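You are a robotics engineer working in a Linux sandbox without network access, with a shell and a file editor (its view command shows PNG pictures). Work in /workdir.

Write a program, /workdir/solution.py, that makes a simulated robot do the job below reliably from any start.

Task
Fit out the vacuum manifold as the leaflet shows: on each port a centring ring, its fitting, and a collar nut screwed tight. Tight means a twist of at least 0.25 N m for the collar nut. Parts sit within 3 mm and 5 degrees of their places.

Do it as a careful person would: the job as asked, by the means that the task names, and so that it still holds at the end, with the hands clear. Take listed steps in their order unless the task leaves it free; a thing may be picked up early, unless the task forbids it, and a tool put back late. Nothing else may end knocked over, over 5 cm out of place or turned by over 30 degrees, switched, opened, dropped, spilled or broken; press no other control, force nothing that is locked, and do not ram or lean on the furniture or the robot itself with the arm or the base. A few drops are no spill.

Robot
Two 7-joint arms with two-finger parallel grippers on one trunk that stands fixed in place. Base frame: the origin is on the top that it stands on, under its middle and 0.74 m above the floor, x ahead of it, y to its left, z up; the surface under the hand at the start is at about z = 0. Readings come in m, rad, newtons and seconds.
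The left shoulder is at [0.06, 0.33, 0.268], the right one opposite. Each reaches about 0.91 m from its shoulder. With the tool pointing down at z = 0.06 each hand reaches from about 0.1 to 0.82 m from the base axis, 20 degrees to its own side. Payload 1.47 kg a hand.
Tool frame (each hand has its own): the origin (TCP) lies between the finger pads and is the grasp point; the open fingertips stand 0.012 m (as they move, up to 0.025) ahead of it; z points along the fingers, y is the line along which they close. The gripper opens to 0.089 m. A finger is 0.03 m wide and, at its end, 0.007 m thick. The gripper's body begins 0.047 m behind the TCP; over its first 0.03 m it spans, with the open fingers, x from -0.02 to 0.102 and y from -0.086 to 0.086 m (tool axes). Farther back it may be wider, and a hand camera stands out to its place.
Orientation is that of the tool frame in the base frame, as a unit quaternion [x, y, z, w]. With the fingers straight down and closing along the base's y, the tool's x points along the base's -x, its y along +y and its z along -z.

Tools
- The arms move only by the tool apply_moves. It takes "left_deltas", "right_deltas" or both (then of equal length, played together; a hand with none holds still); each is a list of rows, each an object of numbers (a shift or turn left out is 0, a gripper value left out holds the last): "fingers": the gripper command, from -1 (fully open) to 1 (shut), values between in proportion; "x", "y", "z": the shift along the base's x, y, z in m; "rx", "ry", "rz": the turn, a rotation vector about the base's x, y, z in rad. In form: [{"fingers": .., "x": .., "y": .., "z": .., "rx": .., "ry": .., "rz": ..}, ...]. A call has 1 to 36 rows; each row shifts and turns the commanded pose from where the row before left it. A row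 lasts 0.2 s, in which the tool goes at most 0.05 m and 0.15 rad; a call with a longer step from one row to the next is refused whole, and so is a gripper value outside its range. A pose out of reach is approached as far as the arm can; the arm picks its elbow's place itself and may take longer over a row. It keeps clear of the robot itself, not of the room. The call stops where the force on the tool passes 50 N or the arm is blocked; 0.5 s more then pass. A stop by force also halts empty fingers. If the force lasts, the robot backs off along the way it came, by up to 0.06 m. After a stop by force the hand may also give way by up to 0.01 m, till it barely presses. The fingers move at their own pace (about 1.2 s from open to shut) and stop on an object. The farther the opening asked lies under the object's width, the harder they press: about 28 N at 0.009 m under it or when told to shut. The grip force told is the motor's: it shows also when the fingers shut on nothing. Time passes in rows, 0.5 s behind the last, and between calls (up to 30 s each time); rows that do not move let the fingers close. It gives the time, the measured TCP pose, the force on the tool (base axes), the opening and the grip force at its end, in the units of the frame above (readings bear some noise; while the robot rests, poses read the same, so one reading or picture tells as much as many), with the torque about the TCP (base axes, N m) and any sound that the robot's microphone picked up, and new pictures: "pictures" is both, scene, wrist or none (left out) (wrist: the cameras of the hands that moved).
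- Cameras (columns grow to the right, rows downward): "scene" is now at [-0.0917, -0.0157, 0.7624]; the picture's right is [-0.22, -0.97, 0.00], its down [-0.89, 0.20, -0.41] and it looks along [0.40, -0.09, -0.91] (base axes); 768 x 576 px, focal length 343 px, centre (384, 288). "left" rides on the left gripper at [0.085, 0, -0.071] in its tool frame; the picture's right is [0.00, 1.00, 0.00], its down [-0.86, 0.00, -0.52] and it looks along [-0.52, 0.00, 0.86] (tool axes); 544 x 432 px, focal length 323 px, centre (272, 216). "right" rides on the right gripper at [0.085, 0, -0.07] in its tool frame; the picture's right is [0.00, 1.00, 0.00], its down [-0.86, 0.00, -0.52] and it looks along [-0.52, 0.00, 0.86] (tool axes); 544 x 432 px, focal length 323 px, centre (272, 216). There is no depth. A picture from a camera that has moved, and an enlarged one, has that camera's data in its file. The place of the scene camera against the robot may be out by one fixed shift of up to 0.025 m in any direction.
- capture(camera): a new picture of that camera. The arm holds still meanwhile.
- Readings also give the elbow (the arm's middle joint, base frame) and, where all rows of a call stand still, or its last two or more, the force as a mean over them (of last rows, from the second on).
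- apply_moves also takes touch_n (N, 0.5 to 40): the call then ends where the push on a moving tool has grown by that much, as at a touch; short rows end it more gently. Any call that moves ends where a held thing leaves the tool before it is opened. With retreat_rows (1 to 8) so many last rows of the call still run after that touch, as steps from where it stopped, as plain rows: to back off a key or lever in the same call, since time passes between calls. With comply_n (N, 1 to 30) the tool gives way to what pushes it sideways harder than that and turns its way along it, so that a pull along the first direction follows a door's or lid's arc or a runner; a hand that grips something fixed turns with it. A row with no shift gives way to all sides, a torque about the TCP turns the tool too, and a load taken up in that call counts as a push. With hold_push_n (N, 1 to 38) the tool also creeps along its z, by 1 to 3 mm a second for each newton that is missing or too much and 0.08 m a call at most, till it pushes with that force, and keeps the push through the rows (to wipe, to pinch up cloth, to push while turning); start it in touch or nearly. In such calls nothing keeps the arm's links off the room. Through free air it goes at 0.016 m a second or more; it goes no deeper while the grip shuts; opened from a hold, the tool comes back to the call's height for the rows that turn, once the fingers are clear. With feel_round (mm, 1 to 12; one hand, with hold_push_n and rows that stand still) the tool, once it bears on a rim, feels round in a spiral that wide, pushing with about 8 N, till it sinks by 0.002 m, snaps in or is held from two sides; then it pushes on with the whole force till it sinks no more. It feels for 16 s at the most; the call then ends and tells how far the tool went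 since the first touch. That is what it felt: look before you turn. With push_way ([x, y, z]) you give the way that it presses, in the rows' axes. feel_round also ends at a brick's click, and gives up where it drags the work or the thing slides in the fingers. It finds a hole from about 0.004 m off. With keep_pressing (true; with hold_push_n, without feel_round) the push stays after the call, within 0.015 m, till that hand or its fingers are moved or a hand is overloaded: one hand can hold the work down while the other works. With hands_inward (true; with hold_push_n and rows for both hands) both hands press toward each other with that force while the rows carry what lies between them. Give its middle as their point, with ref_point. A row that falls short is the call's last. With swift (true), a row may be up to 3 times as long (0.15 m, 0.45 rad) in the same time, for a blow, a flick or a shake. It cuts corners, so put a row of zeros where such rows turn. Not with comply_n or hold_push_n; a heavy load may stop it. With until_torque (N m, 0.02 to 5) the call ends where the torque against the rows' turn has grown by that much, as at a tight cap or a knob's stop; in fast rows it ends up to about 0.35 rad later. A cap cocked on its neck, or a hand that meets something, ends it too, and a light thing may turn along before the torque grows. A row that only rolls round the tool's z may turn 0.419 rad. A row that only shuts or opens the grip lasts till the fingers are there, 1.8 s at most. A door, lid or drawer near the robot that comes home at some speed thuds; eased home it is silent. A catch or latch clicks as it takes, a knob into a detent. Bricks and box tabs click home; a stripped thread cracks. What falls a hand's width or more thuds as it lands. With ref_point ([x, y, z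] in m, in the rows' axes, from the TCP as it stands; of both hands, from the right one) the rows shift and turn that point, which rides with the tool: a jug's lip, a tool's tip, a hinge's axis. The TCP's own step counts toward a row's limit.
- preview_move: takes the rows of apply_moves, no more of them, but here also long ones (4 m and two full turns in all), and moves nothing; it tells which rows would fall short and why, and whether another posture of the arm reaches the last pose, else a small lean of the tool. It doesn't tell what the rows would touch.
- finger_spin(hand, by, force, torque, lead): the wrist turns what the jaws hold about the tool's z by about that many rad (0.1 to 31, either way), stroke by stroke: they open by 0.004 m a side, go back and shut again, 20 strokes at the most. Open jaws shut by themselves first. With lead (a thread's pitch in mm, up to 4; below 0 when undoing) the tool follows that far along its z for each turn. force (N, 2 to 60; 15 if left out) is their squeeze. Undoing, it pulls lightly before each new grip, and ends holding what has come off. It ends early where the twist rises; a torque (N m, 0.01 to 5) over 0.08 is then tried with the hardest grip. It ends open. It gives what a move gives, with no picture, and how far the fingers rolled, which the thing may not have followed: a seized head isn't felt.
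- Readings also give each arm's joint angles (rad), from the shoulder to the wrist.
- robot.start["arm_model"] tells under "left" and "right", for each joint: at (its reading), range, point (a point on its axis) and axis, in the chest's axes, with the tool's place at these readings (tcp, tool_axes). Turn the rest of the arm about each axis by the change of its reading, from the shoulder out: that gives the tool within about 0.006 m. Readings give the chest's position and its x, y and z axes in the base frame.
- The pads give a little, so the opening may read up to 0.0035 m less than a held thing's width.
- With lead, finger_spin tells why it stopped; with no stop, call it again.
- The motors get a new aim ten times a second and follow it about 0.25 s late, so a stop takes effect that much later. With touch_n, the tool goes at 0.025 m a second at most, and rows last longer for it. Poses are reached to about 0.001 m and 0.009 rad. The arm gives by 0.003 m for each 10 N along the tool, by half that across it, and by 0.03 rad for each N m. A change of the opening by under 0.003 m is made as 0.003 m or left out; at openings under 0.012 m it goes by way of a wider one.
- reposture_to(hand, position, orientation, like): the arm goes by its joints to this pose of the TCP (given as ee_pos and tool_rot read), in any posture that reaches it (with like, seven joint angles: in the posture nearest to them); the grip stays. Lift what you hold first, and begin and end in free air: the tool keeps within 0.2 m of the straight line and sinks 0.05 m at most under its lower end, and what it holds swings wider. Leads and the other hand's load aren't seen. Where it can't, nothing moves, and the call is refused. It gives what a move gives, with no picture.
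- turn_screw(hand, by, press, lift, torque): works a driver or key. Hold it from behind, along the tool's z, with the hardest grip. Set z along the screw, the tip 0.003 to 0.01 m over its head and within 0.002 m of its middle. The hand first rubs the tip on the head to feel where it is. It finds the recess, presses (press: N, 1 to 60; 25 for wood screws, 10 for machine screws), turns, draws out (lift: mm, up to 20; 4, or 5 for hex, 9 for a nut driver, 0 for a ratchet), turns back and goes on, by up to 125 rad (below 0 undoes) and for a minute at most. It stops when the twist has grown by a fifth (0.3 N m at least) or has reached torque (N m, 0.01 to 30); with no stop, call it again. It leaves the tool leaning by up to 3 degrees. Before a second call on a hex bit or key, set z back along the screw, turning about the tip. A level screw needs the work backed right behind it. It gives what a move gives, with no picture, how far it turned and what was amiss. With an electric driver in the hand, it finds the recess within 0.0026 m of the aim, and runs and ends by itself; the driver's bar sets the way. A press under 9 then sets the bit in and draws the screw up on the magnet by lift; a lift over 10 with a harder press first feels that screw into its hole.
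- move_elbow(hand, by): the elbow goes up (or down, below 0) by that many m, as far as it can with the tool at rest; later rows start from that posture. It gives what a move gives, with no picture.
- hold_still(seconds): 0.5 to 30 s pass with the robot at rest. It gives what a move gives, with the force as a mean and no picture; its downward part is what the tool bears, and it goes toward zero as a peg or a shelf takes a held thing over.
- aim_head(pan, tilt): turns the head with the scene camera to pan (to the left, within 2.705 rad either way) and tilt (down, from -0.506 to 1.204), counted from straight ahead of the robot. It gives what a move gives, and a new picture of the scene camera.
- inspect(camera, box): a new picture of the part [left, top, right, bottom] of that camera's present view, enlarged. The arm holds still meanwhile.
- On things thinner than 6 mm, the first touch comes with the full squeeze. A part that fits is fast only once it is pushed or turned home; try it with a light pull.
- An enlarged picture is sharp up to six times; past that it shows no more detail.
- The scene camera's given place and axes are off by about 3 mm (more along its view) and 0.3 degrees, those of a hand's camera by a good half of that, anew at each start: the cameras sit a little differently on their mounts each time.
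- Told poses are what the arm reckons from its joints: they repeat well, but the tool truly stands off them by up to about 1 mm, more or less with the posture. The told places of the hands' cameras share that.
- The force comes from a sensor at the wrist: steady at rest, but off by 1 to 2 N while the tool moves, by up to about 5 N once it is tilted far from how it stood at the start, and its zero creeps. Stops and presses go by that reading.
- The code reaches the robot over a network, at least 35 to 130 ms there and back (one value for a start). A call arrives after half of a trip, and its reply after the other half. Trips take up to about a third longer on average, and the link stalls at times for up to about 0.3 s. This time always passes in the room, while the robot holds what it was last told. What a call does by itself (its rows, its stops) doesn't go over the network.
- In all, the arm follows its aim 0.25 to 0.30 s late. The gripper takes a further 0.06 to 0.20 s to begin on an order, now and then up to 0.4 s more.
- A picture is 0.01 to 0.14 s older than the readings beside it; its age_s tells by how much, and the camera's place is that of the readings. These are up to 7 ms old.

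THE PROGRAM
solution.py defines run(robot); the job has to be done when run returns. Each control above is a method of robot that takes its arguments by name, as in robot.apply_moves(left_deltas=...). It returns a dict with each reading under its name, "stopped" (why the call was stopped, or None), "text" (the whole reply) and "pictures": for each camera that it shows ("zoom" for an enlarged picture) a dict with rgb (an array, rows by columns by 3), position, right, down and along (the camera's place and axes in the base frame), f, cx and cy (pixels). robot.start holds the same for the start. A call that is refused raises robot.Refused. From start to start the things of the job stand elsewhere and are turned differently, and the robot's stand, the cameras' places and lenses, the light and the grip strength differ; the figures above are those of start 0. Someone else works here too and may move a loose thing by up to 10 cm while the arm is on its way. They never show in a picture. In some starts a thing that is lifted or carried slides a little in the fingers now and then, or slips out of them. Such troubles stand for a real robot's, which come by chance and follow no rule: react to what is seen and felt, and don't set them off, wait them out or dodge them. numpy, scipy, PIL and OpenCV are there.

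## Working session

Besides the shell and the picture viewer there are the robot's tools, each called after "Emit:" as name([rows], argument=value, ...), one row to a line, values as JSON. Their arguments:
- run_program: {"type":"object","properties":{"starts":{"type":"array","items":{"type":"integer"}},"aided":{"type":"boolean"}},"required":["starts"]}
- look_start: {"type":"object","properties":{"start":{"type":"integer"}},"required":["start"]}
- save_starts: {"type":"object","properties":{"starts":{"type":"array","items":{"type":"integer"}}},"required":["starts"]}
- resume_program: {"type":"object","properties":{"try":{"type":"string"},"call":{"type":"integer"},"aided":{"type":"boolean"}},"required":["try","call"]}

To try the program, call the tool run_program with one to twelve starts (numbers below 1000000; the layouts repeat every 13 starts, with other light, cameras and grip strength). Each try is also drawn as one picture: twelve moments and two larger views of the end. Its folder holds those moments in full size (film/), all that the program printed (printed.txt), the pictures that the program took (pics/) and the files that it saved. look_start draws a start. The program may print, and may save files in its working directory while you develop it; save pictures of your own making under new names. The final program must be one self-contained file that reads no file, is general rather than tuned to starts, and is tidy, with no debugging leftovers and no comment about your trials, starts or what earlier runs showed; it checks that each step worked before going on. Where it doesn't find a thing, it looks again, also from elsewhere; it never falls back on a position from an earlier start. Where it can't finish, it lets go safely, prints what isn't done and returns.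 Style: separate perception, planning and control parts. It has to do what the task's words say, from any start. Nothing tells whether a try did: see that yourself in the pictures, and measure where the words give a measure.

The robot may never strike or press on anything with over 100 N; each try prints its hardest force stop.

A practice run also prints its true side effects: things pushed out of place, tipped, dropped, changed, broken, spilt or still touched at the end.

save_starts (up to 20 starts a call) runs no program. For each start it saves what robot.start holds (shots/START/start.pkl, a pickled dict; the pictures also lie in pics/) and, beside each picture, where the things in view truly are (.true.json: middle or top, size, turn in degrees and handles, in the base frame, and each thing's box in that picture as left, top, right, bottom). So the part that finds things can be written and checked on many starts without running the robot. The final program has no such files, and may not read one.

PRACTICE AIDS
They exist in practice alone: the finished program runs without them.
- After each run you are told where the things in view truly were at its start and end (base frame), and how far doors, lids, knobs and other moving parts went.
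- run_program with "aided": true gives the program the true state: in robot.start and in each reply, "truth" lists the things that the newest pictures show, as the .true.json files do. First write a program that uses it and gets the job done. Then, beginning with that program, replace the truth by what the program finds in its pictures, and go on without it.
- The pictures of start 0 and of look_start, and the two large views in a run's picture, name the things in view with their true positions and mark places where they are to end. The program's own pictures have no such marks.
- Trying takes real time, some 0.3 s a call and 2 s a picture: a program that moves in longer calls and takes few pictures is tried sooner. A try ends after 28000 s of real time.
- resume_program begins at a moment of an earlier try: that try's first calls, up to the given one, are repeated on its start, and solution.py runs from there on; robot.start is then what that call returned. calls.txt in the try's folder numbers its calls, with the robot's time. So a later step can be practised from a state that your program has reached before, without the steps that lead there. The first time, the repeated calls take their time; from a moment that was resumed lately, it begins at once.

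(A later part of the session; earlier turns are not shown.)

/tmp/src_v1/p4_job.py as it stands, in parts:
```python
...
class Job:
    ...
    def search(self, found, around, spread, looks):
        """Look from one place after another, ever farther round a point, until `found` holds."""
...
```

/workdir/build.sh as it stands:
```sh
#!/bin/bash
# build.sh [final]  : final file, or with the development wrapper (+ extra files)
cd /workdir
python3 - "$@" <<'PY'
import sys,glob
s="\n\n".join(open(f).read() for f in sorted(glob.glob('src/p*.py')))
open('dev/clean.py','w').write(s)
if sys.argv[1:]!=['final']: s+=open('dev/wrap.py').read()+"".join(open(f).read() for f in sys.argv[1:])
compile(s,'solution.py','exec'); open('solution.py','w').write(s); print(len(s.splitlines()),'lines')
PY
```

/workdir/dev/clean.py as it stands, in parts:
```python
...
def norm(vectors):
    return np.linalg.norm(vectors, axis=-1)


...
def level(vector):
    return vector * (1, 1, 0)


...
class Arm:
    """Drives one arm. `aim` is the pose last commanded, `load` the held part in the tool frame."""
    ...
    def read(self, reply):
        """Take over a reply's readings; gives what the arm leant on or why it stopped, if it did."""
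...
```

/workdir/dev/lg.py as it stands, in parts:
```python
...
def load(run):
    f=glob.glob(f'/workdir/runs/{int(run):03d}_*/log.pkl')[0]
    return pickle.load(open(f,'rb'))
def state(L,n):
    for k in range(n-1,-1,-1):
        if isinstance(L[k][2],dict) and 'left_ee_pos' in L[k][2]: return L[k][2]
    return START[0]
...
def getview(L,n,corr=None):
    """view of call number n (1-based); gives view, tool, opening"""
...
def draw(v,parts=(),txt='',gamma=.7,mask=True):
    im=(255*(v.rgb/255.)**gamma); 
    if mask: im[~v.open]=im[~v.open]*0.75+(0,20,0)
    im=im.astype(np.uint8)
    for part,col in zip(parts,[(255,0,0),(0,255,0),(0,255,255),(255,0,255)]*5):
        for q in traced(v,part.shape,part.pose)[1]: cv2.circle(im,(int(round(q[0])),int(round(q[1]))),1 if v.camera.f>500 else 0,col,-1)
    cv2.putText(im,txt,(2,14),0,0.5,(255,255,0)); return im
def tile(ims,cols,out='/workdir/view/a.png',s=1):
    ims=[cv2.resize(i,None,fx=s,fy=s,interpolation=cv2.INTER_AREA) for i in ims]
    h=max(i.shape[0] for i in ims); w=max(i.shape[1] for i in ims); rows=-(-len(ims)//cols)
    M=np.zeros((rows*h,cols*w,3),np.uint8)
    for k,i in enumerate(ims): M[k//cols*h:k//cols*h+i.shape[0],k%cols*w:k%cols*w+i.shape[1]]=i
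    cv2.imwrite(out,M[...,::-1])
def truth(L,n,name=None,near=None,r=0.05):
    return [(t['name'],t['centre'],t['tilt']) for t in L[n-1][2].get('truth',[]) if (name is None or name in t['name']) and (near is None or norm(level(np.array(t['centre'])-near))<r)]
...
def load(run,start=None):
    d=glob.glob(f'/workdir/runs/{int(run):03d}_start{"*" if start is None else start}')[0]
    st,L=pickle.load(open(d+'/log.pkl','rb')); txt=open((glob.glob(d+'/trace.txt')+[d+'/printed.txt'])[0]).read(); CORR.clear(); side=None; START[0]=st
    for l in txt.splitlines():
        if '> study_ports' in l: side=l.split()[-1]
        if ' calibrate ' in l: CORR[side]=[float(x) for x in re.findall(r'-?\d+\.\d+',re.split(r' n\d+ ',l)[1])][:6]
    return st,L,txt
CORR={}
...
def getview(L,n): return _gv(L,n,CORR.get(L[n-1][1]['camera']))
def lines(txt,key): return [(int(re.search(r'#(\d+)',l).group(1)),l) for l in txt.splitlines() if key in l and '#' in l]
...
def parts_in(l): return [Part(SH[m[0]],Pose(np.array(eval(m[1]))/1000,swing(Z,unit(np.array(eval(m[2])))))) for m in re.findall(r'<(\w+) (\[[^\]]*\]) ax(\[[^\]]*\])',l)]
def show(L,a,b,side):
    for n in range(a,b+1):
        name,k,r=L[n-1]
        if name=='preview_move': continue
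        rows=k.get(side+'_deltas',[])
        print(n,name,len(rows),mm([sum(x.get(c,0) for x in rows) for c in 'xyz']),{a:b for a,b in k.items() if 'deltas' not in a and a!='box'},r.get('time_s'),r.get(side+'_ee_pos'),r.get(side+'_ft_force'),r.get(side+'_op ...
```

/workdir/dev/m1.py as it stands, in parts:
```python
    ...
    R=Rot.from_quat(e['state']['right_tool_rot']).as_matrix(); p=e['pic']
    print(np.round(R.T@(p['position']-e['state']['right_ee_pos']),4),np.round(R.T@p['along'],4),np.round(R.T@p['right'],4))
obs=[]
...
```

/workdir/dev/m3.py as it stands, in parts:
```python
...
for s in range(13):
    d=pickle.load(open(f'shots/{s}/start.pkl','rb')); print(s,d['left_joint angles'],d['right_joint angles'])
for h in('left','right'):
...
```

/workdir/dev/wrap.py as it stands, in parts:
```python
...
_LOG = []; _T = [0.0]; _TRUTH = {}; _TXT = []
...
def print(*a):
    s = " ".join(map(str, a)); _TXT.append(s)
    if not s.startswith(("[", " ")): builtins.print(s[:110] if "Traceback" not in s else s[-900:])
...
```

```bash
cd /workdir && cat > /tmp/a.py <<'E'
exec(open('/workdir/dev/lg.py').read())
st,L,txt=load(23,29)
show(L,533,540,'right')
ims=[]
for n in (526,529,534,539,548,552):
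    v,tool,op=getview(L,n); ims.append(draw(v,txt=str(n),mask=False))
tile(ims,3)
print(CORR)
E
python3 /tmp/a.py
```

```text
533 apply_moves 15 [-122.4, -293.7, 119.5] {} 956.7 [0.2602, -0.198, 0.209] [0.2, 0.1, -1.1] 0.0488  []
534 inspect 0 [0, 0, 0] {'camera': 'right'} None None None None  []
535 apply_moves 2 [-0.3, -0.2, -45.8] {'touch_n': 3} 960.1 [0.26, -0.198, 0.1631] [0.0, 0.0, -1.4] 0.0488  []
536 apply_moves 3 [-0.0, -0.0, -54.8] {'touch_n': 3} 963.0 [0.2601, -0.1981, 0.1173] [0.3, -0.1, -1.4] 0.0488 stopped in row 2 (right hand): the force on the tool changed by as much as  [('g ring', [0.26, -0.198, 0.079], 180), ('nozzle', [0.26, -0.198, 0.106], 0), ('ar nut', [0.26, -0.199, 0.102], 180)]
537 apply_moves 1 [0, 0, 0] {} 964.3 [0.2602, -0.198, 0.1175] [0.3, -0.3, 0.1] 0.0635  [('g ring', [0.26, -0.198, 0.079], 180), ('nozzle', [0.26, -0.198, 0.106], 0), ('ar nut', [0.261, -0.199, 0.102], 180)]
538 apply_moves 6 [0.0, 0.0, 92.1] {} 966.2 [0.2601, -0.198, 0.2102] [0.4, 0.1, 0.3] 0.0635  [('g ring', [0.26, -0.198, 0.079], 180), ('nozzle', [0.26, -0.198, 0.106], 0), ('ar nut', [0.261, -0.199, 0.102], 180)]
539 inspect 0 [0, 0, 0] {'camera': 'right'} None None None None  [('g ring', [0.26, -0.198, 0.079], 180), ('nozzle', [0.26, -0.198, 0.106], 0), ('ar nut', [0.261, -0.199, 0.102], 180)]
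{'right': [-1.3, -1.4, 1.6, -0.3, -0.7, 0.1], 'left': [-0.1, 0.1, 1.2, -0.2, 0.1, 0.1]}
```

View /workdir/view/a.png

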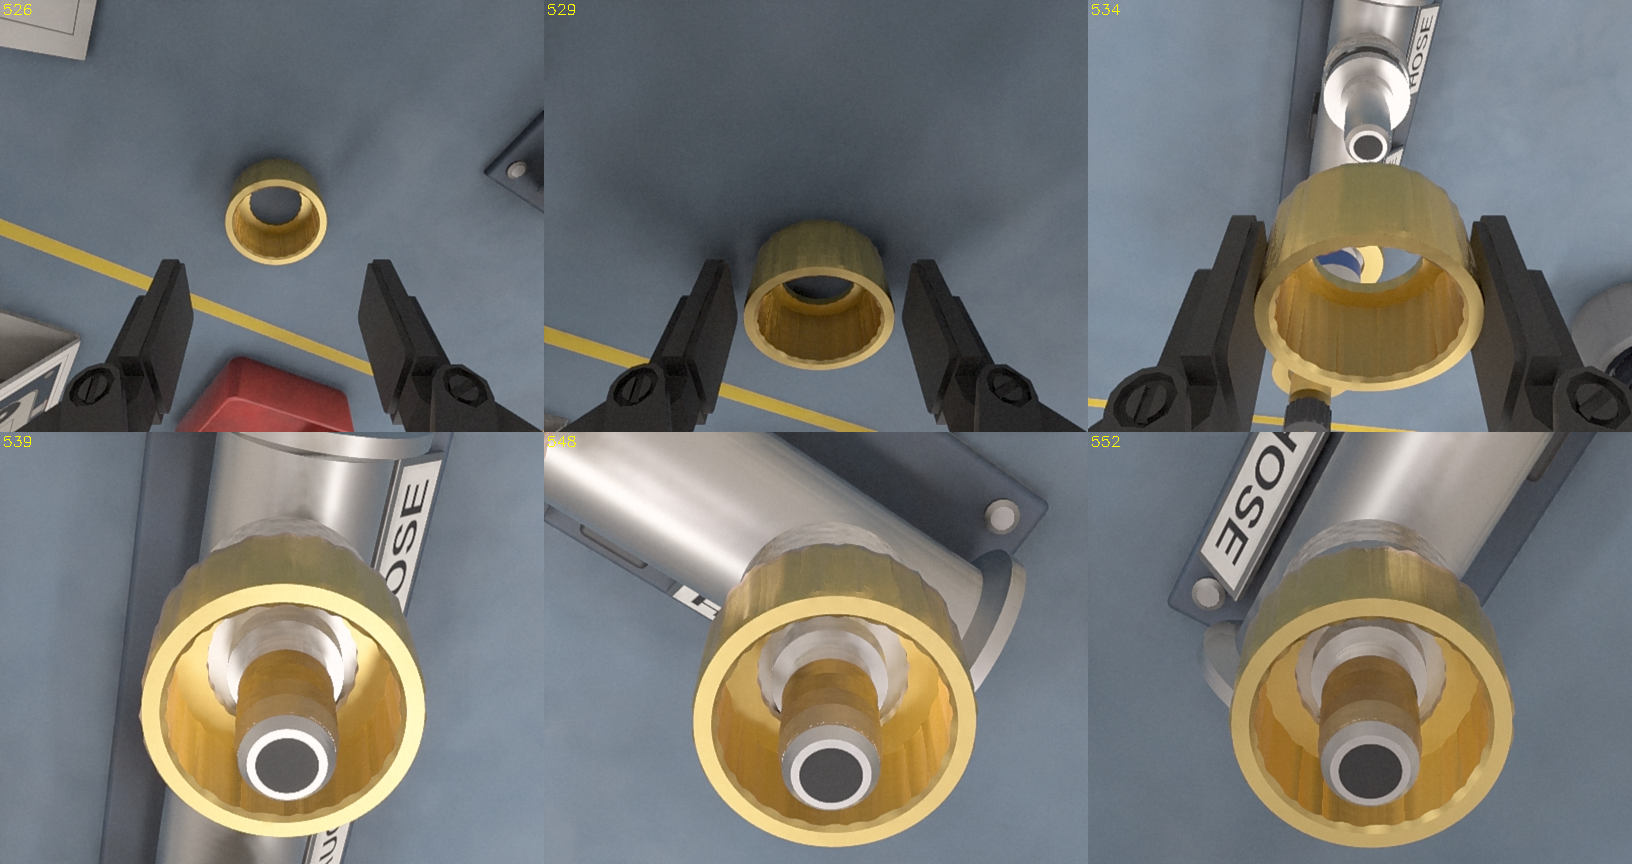

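```bash
cd /workdir && cat > /tmp/a.py <<'E'
exec(open('/workdir/dev/lg.py').read())
st,L,txt=load(23,29)
for a,b in ((52,57),(63,69),(74,79),(120,126),(276,281)):
  side='left' if a<200 else 'right'
  for n in range(a,b+1):
    name,k,r=L[n-1]
    if name=='preview_move': continue
    rows=k.get(side+'_deltas',[])
    print(n,name,len(rows),rows and rows[-1].get('fingers') and round((1-rows[-1]['fingers'])/2*89,1),r.get('time_s'),r.get(side+'_ee_pos'),r.get(side+'_ft_force'),r.get(side+'_opening'),r.get(side+'_gripper_force'),(r['stopped'] or '')[28:60],[t[1:] for t in truth(L,n,'ring',np.array(state(L,n)[side+'_ee_pos']),0.12)])
  print()
for n,l in lines(txt,' '):
    if 119<=n<=126 : print(l[:200])
E
python3 /tmp/a.py
```

```text
52 apply_moves 2 None 74.6 [0.3725, -0.0771, 0.0915] [0.1, -0.4, 0.3] 0.05 0.1  [([0.372, -0.077, 0.007], 0)]
53 apply_moves 3 None 78.0 [0.3724, -0.0764, 0.0273] [0.0, -0.4, -0.1] 0.05 0.1  [([0.372, -0.077, 0.007], 0)]
54 capture 0 [] None None None None None  [([0.372, -0.077, 0.007], 0)]
55 apply_moves 1 31.0 80.1 [0.3721, -0.0759, 0.0278] [0.3, -0.5, 0.0] 0.034 5.9 : the held thing left the tool;  [([0.372, -0.076, 0.007], 0)]
56 apply_moves 5 None 81.5 [0.3723, -0.0766, 0.0905] [-0.1, -0.7, 0.2] 0.0308 0.0 : the held thing left the tool;  [([0.366, -0.068, 0.008], 4)]
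57 capture 0 [] None None None None None  [([0.366, -0.068, 0.007], 0)]

63 apply_moves 2 None 90.1 [0.3666, -0.0672, 0.0913] [-0.1, -0.6, 0.4] 0.05 0.0  [([0.366, -0.068, 0.007], 0)]
64 apply_moves 3 None 93.6 [0.3657, -0.0683, 0.0267] [0.4, -0.4, 0.1] 0.05 0.2  [([0.366, -0.068, 0.007], 0)]
65 capture 0 [] None None None None None  [([0.366, -0.068, 0.007], 0)]
66 apply_moves 1 31.0 95.1 [0.3657, -0.0683, 0.0273] [-0.4, 0.4, 2.4] 0.0288 16.7  [([0.366, -0.068, 0.007], 0)]
67 apply_moves 1 31.0 95.9 [0.3657, -0.0682, 0.0272] [0.2, -0.4, -0.1] 0.0324 1.1 : the held thing left the tool;  [([0.366, -0.068, 0.007], 0)]
68 apply_moves 5 None 98.2 [0.3659, -0.068, 0.0913] [0.1, -0.3, -0.2] 0.0311 0.2  [([0.405, -0.086, 0.007], 180)]
69 capture 0 [] None None None None None  [([0.405, -0.086, 0.007], 180)]

74 apply_moves 2 None 104.8 [0.4053, -0.0856, 0.0914] [-0.3, -0.2, 0.0] 0.05 0.0  [([0.405, -0.086, 0.007], 180)]
75 apply_moves 3 None 108.2 [0.4044, -0.0857, 0.0273] [0.0, -0.2, 0.1] 0.05 0.0  [([0.405, -0.086, 0.007], 180)]
76 capture 0 [] None None None None None  [([0.405, -0.086, 0.007], 180)]
77 apply_moves 1 31.0 110.5 [0.4044, -0.0856, 0.0276] [-0.4, -0.3, 0.8] 0.0328 5.7 : the held thing left the tool;  [([0.405, -0.086, 0.007], 180)]
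78 apply_moves 5 None 112.2 [0.405, -0.0853, 0.0919] [-0.1, -0.7, -0.3] 0.0311 2.8  [([0.405, -0.086, 0.071], 180)]
79 capture 0 [] None None None None None  [([0.405, -0.086, 0.071], 180)]

121 apply_moves 12 50.0 184.1 [0.4513, 0.2067, 0.0906] [-0.6, -1.0, 0.7] 0.0497 0.0  [([0.451, 0.202, 0.007], 0)]
122 capture 0 [] None None None None None  [([0.451, 0.202, 0.007], 0)]
123 apply_moves 2 None 185.6 [0.4516, 0.2021, 0.0909] [-0.1, -0.4, 0.1] 0.0497 0.0  [([0.451, 0.202, 0.007], 0)]
124 apply_moves 3 None 187.1 [0.452, 0.2017, 0.0816] [-0.2, -0.4, 0.0] 0.0497 0.0 : the force on the tool changed  [([0.451, 0.202, 0.007], 0)]
125 apply_moves 2 None 188.2 [0.4502, 0.2029, 0.0911] [-0.2, -0.5, 0.2] 0.0497 0.1  [([0.451, 0.202, 0.007], 0)]
126 capture 0 [] None None None None None  [([0.451, 0.202, 0.007], 0)]

276 apply_moves 2 None 399.4 [0.1572, -0.1635, 0.0914] [0.4, 0.4, -0.3] 0.05 0.0  [([0.156, -0.164, 0.007], 0)]
277 apply_moves 3 None 404.2 [0.157, -0.1639, 0.0282] [0.4, 0.5, -0.4] 0.05 0.1  [([0.156, -0.164, 0.007], 0)]
278 capture 0 [] None None None None None  [([0.156, -0.164, 0.007], 0)]
279 apply_moves 1 31.0 405.7 [0.1569, -0.1639, 0.0284] [0.3, 0.6, -0.1] 0.0295 14.2  [([0.158, -0.164, 0.007], 0)]
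280 apply_moves 5 None 406.8 [0.1565, -0.1644, 0.0608] [0.2, -0.1, 0.0] 0.0308 0.0 ): the held thing left the tool; [([0.158, -0.164, 0.007], 0)]
281 hold_still 0 [] 407.9 [0.1565, -0.1643, 0.0608] [0.1, 0.2, -0.1] 0.0308 0.0  [([0.158, -0.164, 0.007], 0)]

[179 #119]    look  -> . 
[179 #119] > pick_up [<ring [452.4, 206.5, 0.0] ax[0.0, 0.0, 1.0] l0.86 s0.99>,<ring [160.8, -159.5, 0.0] ax[0.0, 0.0, 1.0] l0.99 s0.95>]
[184 #121]    approach  -> <goal left [452.4, 206.5, 27.6] st[-0.3, 0.41, 0.03, 0.0, 0.0, 0.83] c0.08> 
[184 #122]    look  -> . 
[184 #122]    confirm <ring [451.3, 202.1, 0.0] ax[0.0, 0.0, 1.0] l0.86 s0.99> -> None 
[188 #125] > back_off 
[188 #126]    look  -> . 
```

```bash
cd /workdir && cat > dev/grips.py <<'E'
exec(open('/workdir/dev/lg.py').read())
import collections
cnt=collections.Counter()
for d in sorted(sum((glob.glob(f'/workdir/runs/{int(r):03d}_start*') for r in sys.argv[1:]),[])):
    run,s=d.split('/')[-1].split('_start'); st,L,txt=load(run,s)
    grips=lines(txt,'   grip '); left=[n for n,l in lines(txt,'left the tool')]
    out=[]
    for i,(n,l) in enumerate(grips):
        nxt=grips[i+1][0]-3 if i+1<len(grips) else 1e9
        nm=parts_in(l)[0].shape.name.split()[-1]; lost=any(n<k<nxt for k in left)
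        cnt[nm,lost]+=1
        op,sq=re.search(r'op([\d.]+) sq([\d.]+)',l).groups()
        out.append((f"r{float(op)*1000:.0f}/{float(sq):.0f}" if nm=='ring' else nm[:2])+('!' if lost else ''))
    print(run,s,' '.join(out))
print(sorted(cnt.items()))
E
python3 dev/grips.py 11 12 13 14 15 23
```

```text
011 0 r32/3 r32/3 r32/3 pl se no nu nu nu nu
011 1 
011 10 r32/3 r32/2 r32/3 pl se no nu nu nu nu
011 11 r32/3 r32/3 r32/3 pl se! se no nu nu nu nu
011 12 r32/3 r32/3 r32/3! r32/4 pl pl se se no no nu nu nu
011 3 r32/3 r32/4 r32/4 pl se se no nu nu nu
011 4 r32/2 r32/4 r32/3 r32/3 pl se no nu nu nu nu nu
011 5 r32/3 r32/4 r32/4 r32/4 r32/4 pl se se no nu! nu nu nu nu
011 6 r32/2 r32/3 r32/2 r32/3 r32/3 r32/4 r32/3 r32/3 r32/3 r32/3 r32/3 r32/3 r32/3 r32/3 r32/3 r32/3 r32/3! r32/3 r32/3 r32/3 r32/3 r32/3 r32/3 r32/3 r32/3 r32/3 r32/0 r32/3 r32/3 r32/3 r32/2!
011 7 r32/3 r32/3 r32/2 pl se no nu nu nu
011 8 r32/3 r32/3 r32/3 pl se no nu nu nu nu! nu nu! nu nu
011 9 r32/4! r32/3 r32/2 r32/3 r32/3 r32/4 r32/3! r32/4 r32/3 r32/3 pl se! se no nu nu nu
012 1 r32/4 r32/3 r32/3 pl pl se no no nu nu nu
012 12 r32/3 r32/4! r32/3 r32/3 pl pl se se no nu nu! nu
012 18 r32/3 r32/3 r32/3 r32/3 pl se! se no! no no nu nu nu nu
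012 6 r32/2 r32/3 r32/3 r32/3 pl se no no nu nu! nu! nu nu nu nu
013 12 
014 12 
015 12 nu r32/3 r32/3 r32/3 pl pl se no nu nu nu
015 19 r32/3 r32/3 r32/3! r32/3 r32/3 pl se no! no nu nu nu
015 20 r32/4 r32/3 r32/4 pl se no nu! nu nu nu nu nu! nu nu nu
015 21 r32/3 r32/3 r32/2 r32/3 pl se no nu nu
015 22 r32/4 r32/3 r32/2 r32/3 pl se no nu nu nu
015 23 r32/3 r41/0 r32/3 r32/3 pl se no nu nu nu
015 24 r32/3 r32/3 r32/3 pl se no nu nu nu
015 25 nu r32/3 r32/3 r32/4 pl pl se no nu nu nu
015 27 r32/3 r32/3 r32/3
015 28 r32/2 r32/4 r32/4 pl! pl pl se! se se no nu nu nu
015 29 r28/19 r27/14! r30/5 r32/3 r32/3 pl! pl pl se se no nu nu nu
015 30 r32/3 r32/3 r32/3 r32/3 pl se no nu nu nu nu
023 20 r32/3 r32/3 r32/3 pl se no! no nu! nu nu nu
023 21 r32/3 r32/2 r32/3 pl se! se no nu nu nu
023 24 r32/3 r32/3 r32/3 pl se no nu nu nu
023 27 pl r32/3 r32/3 r32/3 pl! pl se no! no no nu nu nu
023 28 r32/3 r32/3! r32/3 r32/3 pl se no nu nu nu
023 29 r32/4 r30/14! r32/3 r32/3 r32/3 pl se no nu nu! nu nu! nu
[(('nozzle', False), 36), (('nozzle', True), 4), (('nut', False), 110), (('nut', True), 11), (('plug', False), 39), (('plug', True), 3), (('ring', False), 142), (('ring', True), 10), (('sensor', False), 37), (('sensor', True), 5)]
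```

```bash
cd /workdir && cat > /tmp/a.py <<'E'
exec(open('/workdir/dev/lg.py').read())
for run,s in ((23,29),(15,29),(15,23),(23,24)):
  st,L,txt=load(run,s); out=[]
  for n,(name,k,r) in enumerate(L,1):
    if name!='apply_moves' or not isinstance(r,dict): continue
    side='left' if 'left_deltas' in k else 'right'; rows=k[side+'_deltas']
    if len(rows)==1 and list(rows[0])==['fingers']:
        b=state(L,n-1); ask=(1-rows[0]['fingers'])/2*89
        nxt=next((x[2] for x in L[n:] if isinstance(x[2],dict) and side+'_opening' in x[2] and x[0]!='preview_move'),r)
        if ask>0: out.append(f"{side[0]}{b[side+'_opening']*1000:.0f}>{ask:.0f}={r[side+'_opening']*1000:.1f}/{r[side+'_gripper_force']:.0f}({r['time_s']-b['time_s']:.1f}s){'!' if r['stopped'] else ''}>{nxt[side+'_opening']*1000:.1f}")
  print(run,s,' '.join(out))
E
python3 /tmp/a.py
```

```text
23 29 l50>31=34.0/6(2.1s)!>30.8 l50>31=28.8/17(1.5s)>32.4 l29>31=32.4/1(0.8s)!>31.1 l50>31=32.8/6(2.3s)!>31.1 l50>31=31.7/4(1.5s)>31.7 l32>50=49.7/0(1.4s)>49.7 r50>31=29.5/14(1.5s)>30.8 l50>31=31.7/3(1.5s)>31.7 l32>50=49.7/0(1.6s)>49.7 l50>31=32.0/3(1.3s)>32.0 l32>50=49.7/0(1.3s)>49.7 l50>31=31.7/3(1.5s)>31.7 l32>50=49.7/0(1.3s)>49.7 l26>40=39.6/0(1.3s)>39.6 r27>41=40.9/0(1.3s)>40.9 r16>30=29.5/0(1.3s)>29.5 r50>64=63.5/0(1.4s)>63.5 r50>64=64.4/0(1.3s)>64.4 r49>64=63.5/0(1.3s)>63.5
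15 29 l50>31=33.7/6(2.0s)!>30.8 l50>31=28.4/19(1.5s)>49.7 l28>50=49.7/0(1.1s)>49.7 l50>31=26.8/14(1.8s)>50.4 l27>50=50.4/0(1.1s)>50.4 l50>31=34.0/4(2.3s)!>31.1 r50>31=30.4/5(1.5s)>30.4 r30>50=50.0/0(1.5s)>50.0 l50>31=32.0/3(1.5s)>31.7 l32>50=49.7/0(1.3s)>49.7 l50>31=31.7/3(1.5s)>31.7 l32>50=49.7/0(1.5s)>49.7 l25>40=39.6/0(1.3s)>39.6 l25>40=39.2/0(1.3s)>39.2 l26>41=40.9/0(1.3s)>40.9 l26>41=40.9/0(1.3s)>40.9 l16>30=29.5/0(1.3s)>29.5 l50>64=64.1/0(1.3s)>64.1 l50>64=63.5/0(1.3s)>63.5 l50>64=64.4/0(1.3s)>64.4
15 23 l50>31=31.8/3(1.5s)>31.8 l32>50=50.0/0(1.2s)>50.0 l50>31=40.9/0(1.8s)>49.7 l41>50=49.7/0(1.2s)>49.7 l50>31=31.5/3(1.5s)>31.5 l32>50=49.7/0(1.2s)>49.7 l50>31=31.5/3(1.5s)>31.5 l32>50=49.7/0(1.2s)>49.7 l25>40=39.2/0(1.2s)>39.2 l27>41=40.9/0(1.2s)>40.9 l16>30=29.7/0(1.1s)>29.7 l50>64=63.7/0(1.2s)>63.7 l50>64=63.7/0(1.2s)>63.7 l49>64=64.0/0(1.2s)>64.0
23 24 l50>31=31.9/3(1.4s)>31.9 l32>50=49.6/0(1.4s)>49.6 l50>31=31.9/3(1.3s)>31.9 l32>50=49.6/0(1.2s)>49.6 l50>31=31.9/3(1.4s)>31.9 l32>50=49.6/0(1.1s)>49.6 l25>40=39.1/0(1.2s)>39.1 r27>41=40.8/0(1.1s)>40.8 r16>30=29.5/0(1.2s)>29.5 r49>64=63.6/0(1.2s)>63.6 r50>64=63.6/0(1.2s)>63.6 l49>64=64.0/0(1.2s)>64.0
```

```bash
cd /workdir && sed -n 52,58p runs/023_start29/calls.txt | cut -c1-120; cat > dev/h2.py <<'E'

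def _run(robot):
    arm=Arm(robot,"left")
    def go(rows):
        t=_T[0]; s=arm.read(robot.apply_moves(left_deltas=rows)); return f"{arm.opening*1000:.1f}/{arm.squeeze:.0f}({_T[0]-t:.1f}){'!' if s else ''}"
    def still():
        arm.read(robot.hold_still(seconds=0.5)); return f"={arm.opening*1000:.1f}/{arm.squeeze:.1f}"
    F=arm.finger_row
    for name,seq in (("direct",[[31]]),("38,31",[[38],[31]]),("38,34.5,31",[[38,34.5,31]]),("33",[[33]]),("direct",[[31]]),("35.5,32",[[35.5,32]])):
        out=[]
        for k in range(7):
            s="".join(go([F(o/1000) for o in rows]) for rows in seq)+still()
            p=[t for t in _LOG[-1][2].get("truth",[]) if norm(level(np.array(t["centre"])-arm.tool.p))<0.03]
            out.append(s); go([F(0.05)])
        print("-",name," ".join(out),[t["centre"] for t in p])
E
bash build.sh dev/h2.py
```

```text
52 74.6 s apply_moves
53 78.0 s apply_moves
54 78.2 s capture
55 80.1 s apply_moves
56 81.5 s apply_moves
57 81.7 s capture
58 82.1 s inspect
1811 lines
```

Emit:
resume_program(try="023_start29", call=54, aided=true)

```text
start 29: the program ran to its end; ended at 263 s after 135 calls; force stops 0; side effects: none; picture: runs/024_start29/film.png
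truly, at the start (base frame, m): centring ring middle [0.372, -0.077, 0.007], turned 23.0 degrees; vent plug middle [0.172, -0.062, 0.024], turned -84.0 degrees; centring ring middle [0.451, 0.202, 0.007], turned 164.0 degrees; vacuum sensor middle [0.135, 0.168, 0.026], turned -121.0 degrees; centring ring middle [0.156, -0.164, 0.007], turned 140.0 degrees; hose nozzle middle [0.226, 0.068, 0.024], turned -5.0 degrees; collar nut middle [0.337, 0.097, 0.013], turned 81.0 degrees; collar nut middle [0.36, -0.25, 0.013], turned 128.0 degrees; collar nut middle [0.377, -0.165, 0.013], turned -161.0 degrees; leaflet middle [0.588, -0.131, 0.133], turned -87.0 degrees; stirrer gland middle [0.262, -0.469, 0.077], turned -90.0 degrees; scrap tray middle [0.29, 0.287, 0.018], turned -90.0 degrees; stem thermometer middle [0.2, -0.469, 0.049], turned -90.0 degrees; hand nut middle [0.26, 0.426, 0.084], turned -90.0 degrees; paddle stirrer middle [0.475, -0.565, 0.09], turned -90.0 degrees
truly, at the end (base frame, m): centring ring middle [0.371, -0.077, 0.007], turned 19.0 degrees; vent plug middle [0.172, -0.062, 0.024], turned -84.0 degrees; centring ring middle [0.451, 0.202, 0.007], turned 164.0 degrees; vacuum sensor middle [0.135, 0.168, 0.026], turned -121.0 degrees; centring ring middle [0.156, -0.164, 0.007], turned 140.0 degrees; hose nozzle middle [0.226, 0.068, 0.024], turned -5.0 degrees; collar nut middle [0.337, 0.097, 0.013], turned 81.0 degrees; collar nut middle [0.36, -0.25, 0.013], turned 128.0 degrees; collar nut middle [0.377, -0.165, 0.013], turned -161.0 degrees; leaflet middle [0.588, -0.131, 0.133], turned -87.0 degrees; stirrer gland middle [0.262, -0.469, 0.077], turned -90.0 degrees; stem thermometer middle [0.2, -0.469, 0.049], turned -90.0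 degrees; thermometer pocket middle [0.138, -0.469, 0.05], turned -90.0 degrees; glass kettle middle [0.303, -0.725, 0.07], turned -90.0 degrees; gland cap middle [0.3, -0.58, 0.007], turned -90.0 degrees; head plate middle [0.152, -0.595, 0.022], turned 90.0 degrees
- direct 34.0/5(80.4)!=40.3/1.0 32.8/6(2.0)!=31.1/3.3 33.7/6(1.9)!=30.8/3.4 30.1/5(1.5)=30.1/4.6 32.0/8(2.2)!=
- 38,31 37.6/0(1.4)31.7/3(1.3)=32.0/2.7 37.6/0(1.1)31.7/2(1.3)=31.7/2.5 37.6/0(1.1)31.7/3(1.2)=31.7/2.7 37.6/0
- 38,34.5,31 33.1/6(2.4)!=36.4/1.2 30.1/4(1.9)=30.1/4.5 33.1/6(2.8)!=31.1/2.4 32.4/4(2.4)!=31.1/2.9 34.0/0(2.3
- 33 38.0/1(1.8)!=32.4/2.2 32.8/2(1.5)=32.8/1.7 33.7/2(1.3)=33.7/1.4 32.8/2(1.3)=32.4/1.9 32.8/2(1.7)=32.8/2.2
- direct 31.7/3(1.3)=31.7/2.8 31.7/3(1.5)=31.7/2.9 31.7/2(1.4)=31.7/2.3 31.7/2(1.3)=31.7/3.1 31.7/3(1.3)=31.7/
- 35.5,32 31.1/3(1.5)=31.1/3.3 33.1/2(2.3)!=32.8/1.5 31.1/4(1.5)=31.1/3.0 33.7/5(2.2)!=31.7/2.9 31.1/3(1.7)=31
sim 263.0 real 189 cpu 1 calls 133 pics 0
```

```bash
cd /workdir && grep "^- " runs/024_start29/trace.txt
```

```text
- direct 34.0/5(80.4)!=40.3/1.0 32.8/6(2.0)!=31.1/3.3 33.7/6(1.9)!=30.8/3.4 30.1/5(1.5)=30.1/4.6 32.0/8(2.2)!=32.8/3.4 33.7/6(2.0)!=33.7/7.6 30.1/5(1.5)=30.1/4.9 [[0.372, -0.076, 0.007]]
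- 38,31 37.6/0(1.4)31.7/3(1.3)=32.0/2.7 37.6/0(1.1)31.7/2(1.3)=31.7/2.5 37.6/0(1.1)31.7/3(1.2)=31.7/2.7 37.6/0(1.3)31.7/3(1.4)=31.7/2.2 37.6/0(1.3)31.7/3(1.1)=31.7/2.5 37.6/0(1.3)31.7/2(1.3)=31.7/2.5 37.6/0(1.3)31.7/3(1.4)=31.7/2.4 [[0.372, -0.076, 0.007]]
- 38,34.5,31 33.1/6(2.4)!=36.4/1.2 30.1/4(1.9)=30.1/4.5 33.1/6(2.8)!=31.1/2.4 32.4/4(2.4)!=31.1/2.9 34.0/0(2.3)!=27.5/0.0 33.7/6(2.4)!=31.7/3.0 32.0/5(2.5)!=33.7/6.9 [[0.371, -0.076, 0.007]]
- 33 38.0/1(1.8)!=32.4/2.2 32.8/2(1.5)=32.8/1.7 33.7/2(1.3)=33.7/1.4 32.8/2(1.3)=32.4/1.9 32.8/2(1.7)=32.8/2.2 33.1/1(1.3)=33.7/1.7 32.8/2(1.5)=32.8/2.1 [[0.371, -0.076, 0.007]]
- direct 31.7/3(1.3)=31.7/2.8 31.7/3(1.5)=31.7/2.9 31.7/2(1.4)=31.7/2.3 31.7/2(1.3)=31.7/3.1 31.7/3(1.3)=31.7/2.2 31.7/2(1.3)=31.7/2.5 31.7/3(1.3)=31.7/3.4 [[0.371, -0.076, 0.007]]
- 35.5,32 31.1/3(1.5)=31.1/3.3 33.1/2(2.3)!=32.8/1.5 31.1/4(1.5)=31.1/3.0 33.7/5(2.2)!=31.7/2.9 31.1/3(1.7)=31.1/3.1 32.8/2(2.3)!=32.8/2.4 32.8/3(2.1)=32.4/1.8 [[0.371, -0.077, 0.007]]
```

```bash
cd /workdir && cat > /tmp/a.py <<'E'
exec(open('/workdir/dev/lg.py').read())
st,L,txt=load(23,29)
print(L[123][2]['text']); print(L[123][2]['stopped'])
for n,l in lines(txt,' approach '):
    if 79<n<275:
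        s=state(L,n); print(l[:110].replace('approach  -> ',''),np.round(s['left_joint angles'],1).tolist(),s['left_elbow'],s['right_ee_pos'])
show(L,326,331,'left')
ims=[]
for n in (122,126,327,332,337,339):
    if L[n-1][0] in('capture','inspect'):
        v,tool,op=getview(L,n); ims.append(draw(v,txt=str(n),mask=False))
tile(ims,3)
E
python3 /tmp/a.py
```

```text
012]
right_elbow: [-0.0191, -0.238, 0.54]
left joints allow a turn about the tool's z of: [3.84, -2.094]
chest position: [-0.0, -0.0001, 0.2681]
chest axes: [[1.0, 0.0, 0.0], [0.0, 1.0, 0.0], [0.0, 0.0, 1.0]]
head pan, tilt: [-0.03, 1.112]
stopped in row 1 (left hand): the force on the tool changed by as much as was asked; the commanded pose now lies on the row's line, as far along as the tool got
stopped in row 1 (left hand): the force on the tool changed by as much as was asked; the commanded pose now lies on the row's line, as far along as the tool got
[122 #81]    <goal left [46.9, -119.9, 330.0] st[-1.6, 0.45, 0.33, 0.0, 0.0, 2.2] c0.54>  [1.1, -0.1, 0.4, 1.9, 0.0, 1.4, 2.2] [0.0471, 0.3068, 0.564] [0.2463, -0.5653, 0.3603]
[133 #87]    <goal right [150.6, -563.1, 330.0] st[-1.2, 0.25, 0.33, 0.0, 0.0, -1.1] c0.88>  [0.1, -0.8, -0.6, 2.2, -0.4, 1.7, 2.0] [-0.1201, 0.378, 0.5011] [0.1498, -0.5636, 0.33]
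[143 #92]    <goal right [46.9, 119.7, 330.0] st[1.6, 0.45, 0.33, 0.0, 0.0, -2.2] c0.75>  [0.1, -0.8, -0.6, 2.2, -0.4, 1.7, 2.0] [-0.1198, 0.3781, 0.501] [0.0462, 0.1203, 0.3303]
[152 #96]    <goal right [610.0, -330.1, 330.0] st[0.0, 0.55, 0.33, 0.0, 0.0, -2.2] c0.77>  [0.1, -0.8, -0.6, 2.2, -0.4, 1.7, 2.0] [-0.1191, 0.3783, 0.5009] [0.6099, -0.331, 0.33]
[157 #100]    <goal right [566.6, -115.9, 330.0] st[0.4, 0.55, 0.33, 0.0, 0.0, -2.2] c0.92>  [0.1, -0.8, -0.6, 2.2, -0.4, 1.7, 2.0] [-0.1197, 0.3779, 0.5011] [0.5665, -0.1153, 0.3299]
[165 #104]    <goal right [52.7, -580.0, 330.0] st[-1.6, 0.25, 0.33, 0.0, 0.0, 0.0] c0.89>  [0.1, -0.8, -0.6, 2.2, -0.4, 1.7, 2.0] [-0.1197, 0.3779, 0.5011] [0.053, -0.5794, 0.3299]
[175 #113]    <goal left [474.5, 505.1, 330.0] st[0.4, 0.45, 0.33, 0.0, 0.0, 1.1] c1.06>  [-0.2, -0.1, -0.2, 1.9, -0.0, 1.4, 1.1] [0.079, 0.3433, 0.5649] [0.2462, -0.565, 0.3599]
[179 #116]    <goal left [610.0, 329.9, 330.0] st[0.0, 0.55, 0.33, 0.0, 0.0, 1.1] c1.04>  [-0.0, 0.3, 0.0, 1.4, -0.0, 1.5, 1.1] [0.1861, 0.331, 0.5381] [0.2463, -0.565, 0.3599]
[184 #121]    <goal left [452.4, 206.5, 27.6] st[-0.3, 0.41, 0.03, 0.0, 0.0, 0.83] c0.08>  [0.1, 0.0, 0.2, 2.4, -0.0, 0.7, 0.8] [0.119, 0.313, 0.559] [0.2462, -0.5651, 0.3599]
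[197 #130]    <goal left [46.9, -119.9, 220.0] st[-1.6, 0.45, 0.22, 0.0, 0.0, 2.2] c0.85>  [0.6, -0.1, 0.9, 2.1, 0.1, 1.1, 2.1] [0.036, 0.2949, 0.563] [0.2462, -0.565, 0.3599]
[210 #141]    <goal right [610.0, -330.1, 330.0] st[0.0, 0.55, 0.33, 0.0, 0.0, 0.0] c1.07>  [-0.4, -0.6, -0.3, 2.2, -0.2, 1.6, 1.7] [-0.0718, 0.292, 0.5318] [0.6093, -0.3293, 0.3298]
[217 #146]    <goal right [52.7, -580.0, 330.0] st[-1.6, 0.25, 0.33, 0.0, 0.0, 1.1] c0.99>  [-0.4, -0.6, -0.3, 2.2, -0.2, 1.6, 1.7] [-0.0718, 0.292, 0.5318] [0.053, -0.5804, 0.3297]
[226 #150]    <goal right [566.6, -115.9, 330.0] st[0.4, 0.55, 0.33, 0.0, 0.0, 2.2] c0.99>  [-0.4, -0.6, -0.3, 2.2, -0.2, 1.6, 1.7] [-0.0718, 0.292, 0.5318] [0.5666, -0.1159, 0.3306]
[232 #153]    <goal right [566.6, -544.3, 330.0] st[-0.4, 0.55, 0.33, 0.0, 0.0, 2.2] c1.03>  [-0.4, -0.6, -0.3, 2.2, -0.2, 1.6, 1.7] [-0.0718, 0.292, 0.5318] [0.5668, -0.5449, 0.3303]
[239 #156]    <goal right [46.9, 119.7, 330.0] st[1.6, 0.45, 0.33, 0.0, 0.0, 2.2] c1.10>  [-0.4, -0.6, -0.3, 2.2, -0.2, 1.6, 1.7] [-0.0718, 0.292, 0.5318] [0.0467, 0.1197, 0.3296]
[251 #162]    <goal right [52.7, -580.0, 330.0] st[-1.6, 0.25, 0.33, 0.0, 0.0, 2.2] c1.09>  [-0.4, -0.6, -0.3, 2.2, -0.2, 1.6, 1.7] [-0.0718, 0.292, 0.5318] [0.0525, -0.5798, 0.3298]
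[261 #169]    <goal left [52.7, 579.8, 330.0] st[1.6, 0.25, 0.33, 0.0, 0.0, 0.0] c1.12>  [-0.6, -1.1, -0.6, 2.4, -0.5, 1.7, 0.7] [-0.1529, 0.2329, 0.4519] [0.2461, -0.5647, 0.3597]
[270 #173]    <goal left [449.4, 206.4, 27.6] st[-0.31, 0.41, 0.03, 0.0, 0.0, -0.04] c0.13>  [-0.4, 0.0, 0.7, 2.5, -0.0, 0.7, -0.0] [0.119, 0.3181, 0.5598] [0.246, -0.5647, 0.3597]
[282 #181]    <goal left [259.9, -16.8, 99.7] st[-1.05, 0.4, 0.1, -0.0, 0.0, 0.0] c0.00>  [-0.0, -0.3, 1.0, 2.4, 0.3, 0.9, -0.2] [0.014, 0.285, 0.5589] [0.246, -0.5647, 0.3597]
[301 #194]    <goal left [52.7, 80.0, 330.0] st[-1.6, 0.25, 0.33, 0.0, 0.0, 2.2] c0.83>  [0.2, -1.2, 0.6, 2.3, 0.6, 1.9, 1.3] [-0.2039, 0.3608, 0.403] [0.2461, -0.5647, 0.3597]
[310 #198]    <goal left [566.6, 115.7, 330.0] st[-0.4, 0.55, 0.33, 0.0, 0.0, 2.2] c1.04>  [0.7, 0.3, -0.3, 1.4, 0.1, 1.5, 2.2] [0.1702, 0.2662, 0.537] [0.2461, -0.5647, 0.3596]
[325 #212]    <goal right [52.7, -80.2, 330.0] st[1.6, 0.25, 0.33, 0.0, 0.0, 0.0] c1.19>  [0.1, -0.8, -0.6, 2.2, -0.4, 1.7, 2.0] [-0.1191, 0.3739, 0.502] [0.0528, -0.0801, 0.3299]
[334 #216]    <goal right [610.0, -330.1, 330.0] st[0.0, 0.55, 0.33, 0.0, 0.0, 2.2] c1.06>  [0.1, -0.8, -0.6, 2.2, -0.4, 1.7, 2.0] [-0.1191, 0.3739, 0.502] [0.6099, -0.3307, 0.3302]
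[341 #220]    <goal right [303.8, -581.2, 330.0] st[-0.8, 0.35, 0.33, 0.0, 0.0, 2.2] c1.19>  [0.1, -0.8, -0.6, 2.2, -0.4, 1.7, 2.0] [-0.1191, 0.3739, 0.502] [0.3036, -0.5806, 0.3297]
[351 #227]    <goal left [566.6, 544.1, 330.0] st[0.4, 0.55, 0.33, 0.0, 0.0, 1.1] c1.33>  [-0.3, 0.3, -0.1, 1.4, 0.0, 1.5, 1.1] [0.1771, 0.375, 0.538] [0.246, -0.5657, 0.3601]
[360 #232]    <goal left [52.7, 80.0, 330.0] st[-1.6, 0.25, 0.33, 0.0, 0.0, 0.0] c1.33>  [0.9, -0.9, 0.4, 2.4, 0.3, 1.6, -0.4] [-0.073, 0.478, 0.49] [0.246, -0.5656, 0.3601]
[370 #237]    <goal left [610.0, 329.9, 330.0] st[0.0, 0.55, 0.33, 0.0, 0.0, -2.2] c1.23>  [2.2, -0.6, -1.8, 1.4, -0.6, 1.6, -1.8] [0.21, 0.444, 0.499] [0.2461, -0.5656, 0.3601]
[398 #274]    <goal right [156.5, -164.3, 27.6] st[1.04, 0.19, 0.03, 0.0, 0.0, 0.7] c0.26>  cpu10 [1.7, 0.7, -2.8, 2.2, 0.2, 1.6, -1.8] [0.064, 0.1859, 0.5288] [0.157, -0.1647, 0.0909]
326 capture 0 [0, 0, 0] {'camera': 'left'} None None None None  []
327 inspect 0 [0, 0, 0] {'camera': 'left'} None None None None  []
328 apply_moves 2 [1.0, 0.1, 0.0] {} 474.7 [0.474, -0.0268, 0.0947] [-0.3, -1.0, -0.4] 0.0497  []
329 apply_moves 3 [-0.2, 0.1, -62.4] {'touch_n': 5} 477.9 [0.474, -0.0271, 0.0415] [-0.4, -1.1, -0.6] 0.0497 stopped in row 2 (left hand): the force on the tool changed by as much as w []
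330 apply_moves 4 [-0.5, 0.5, 53.3] {} 479.4 [0.4734, -0.0257, 0.0951] [-0.6, -1.2, -0.6] 0.0497  []
331 capture 0 [0, 0, 0] {'camera': 'left'} None None None None  []
```

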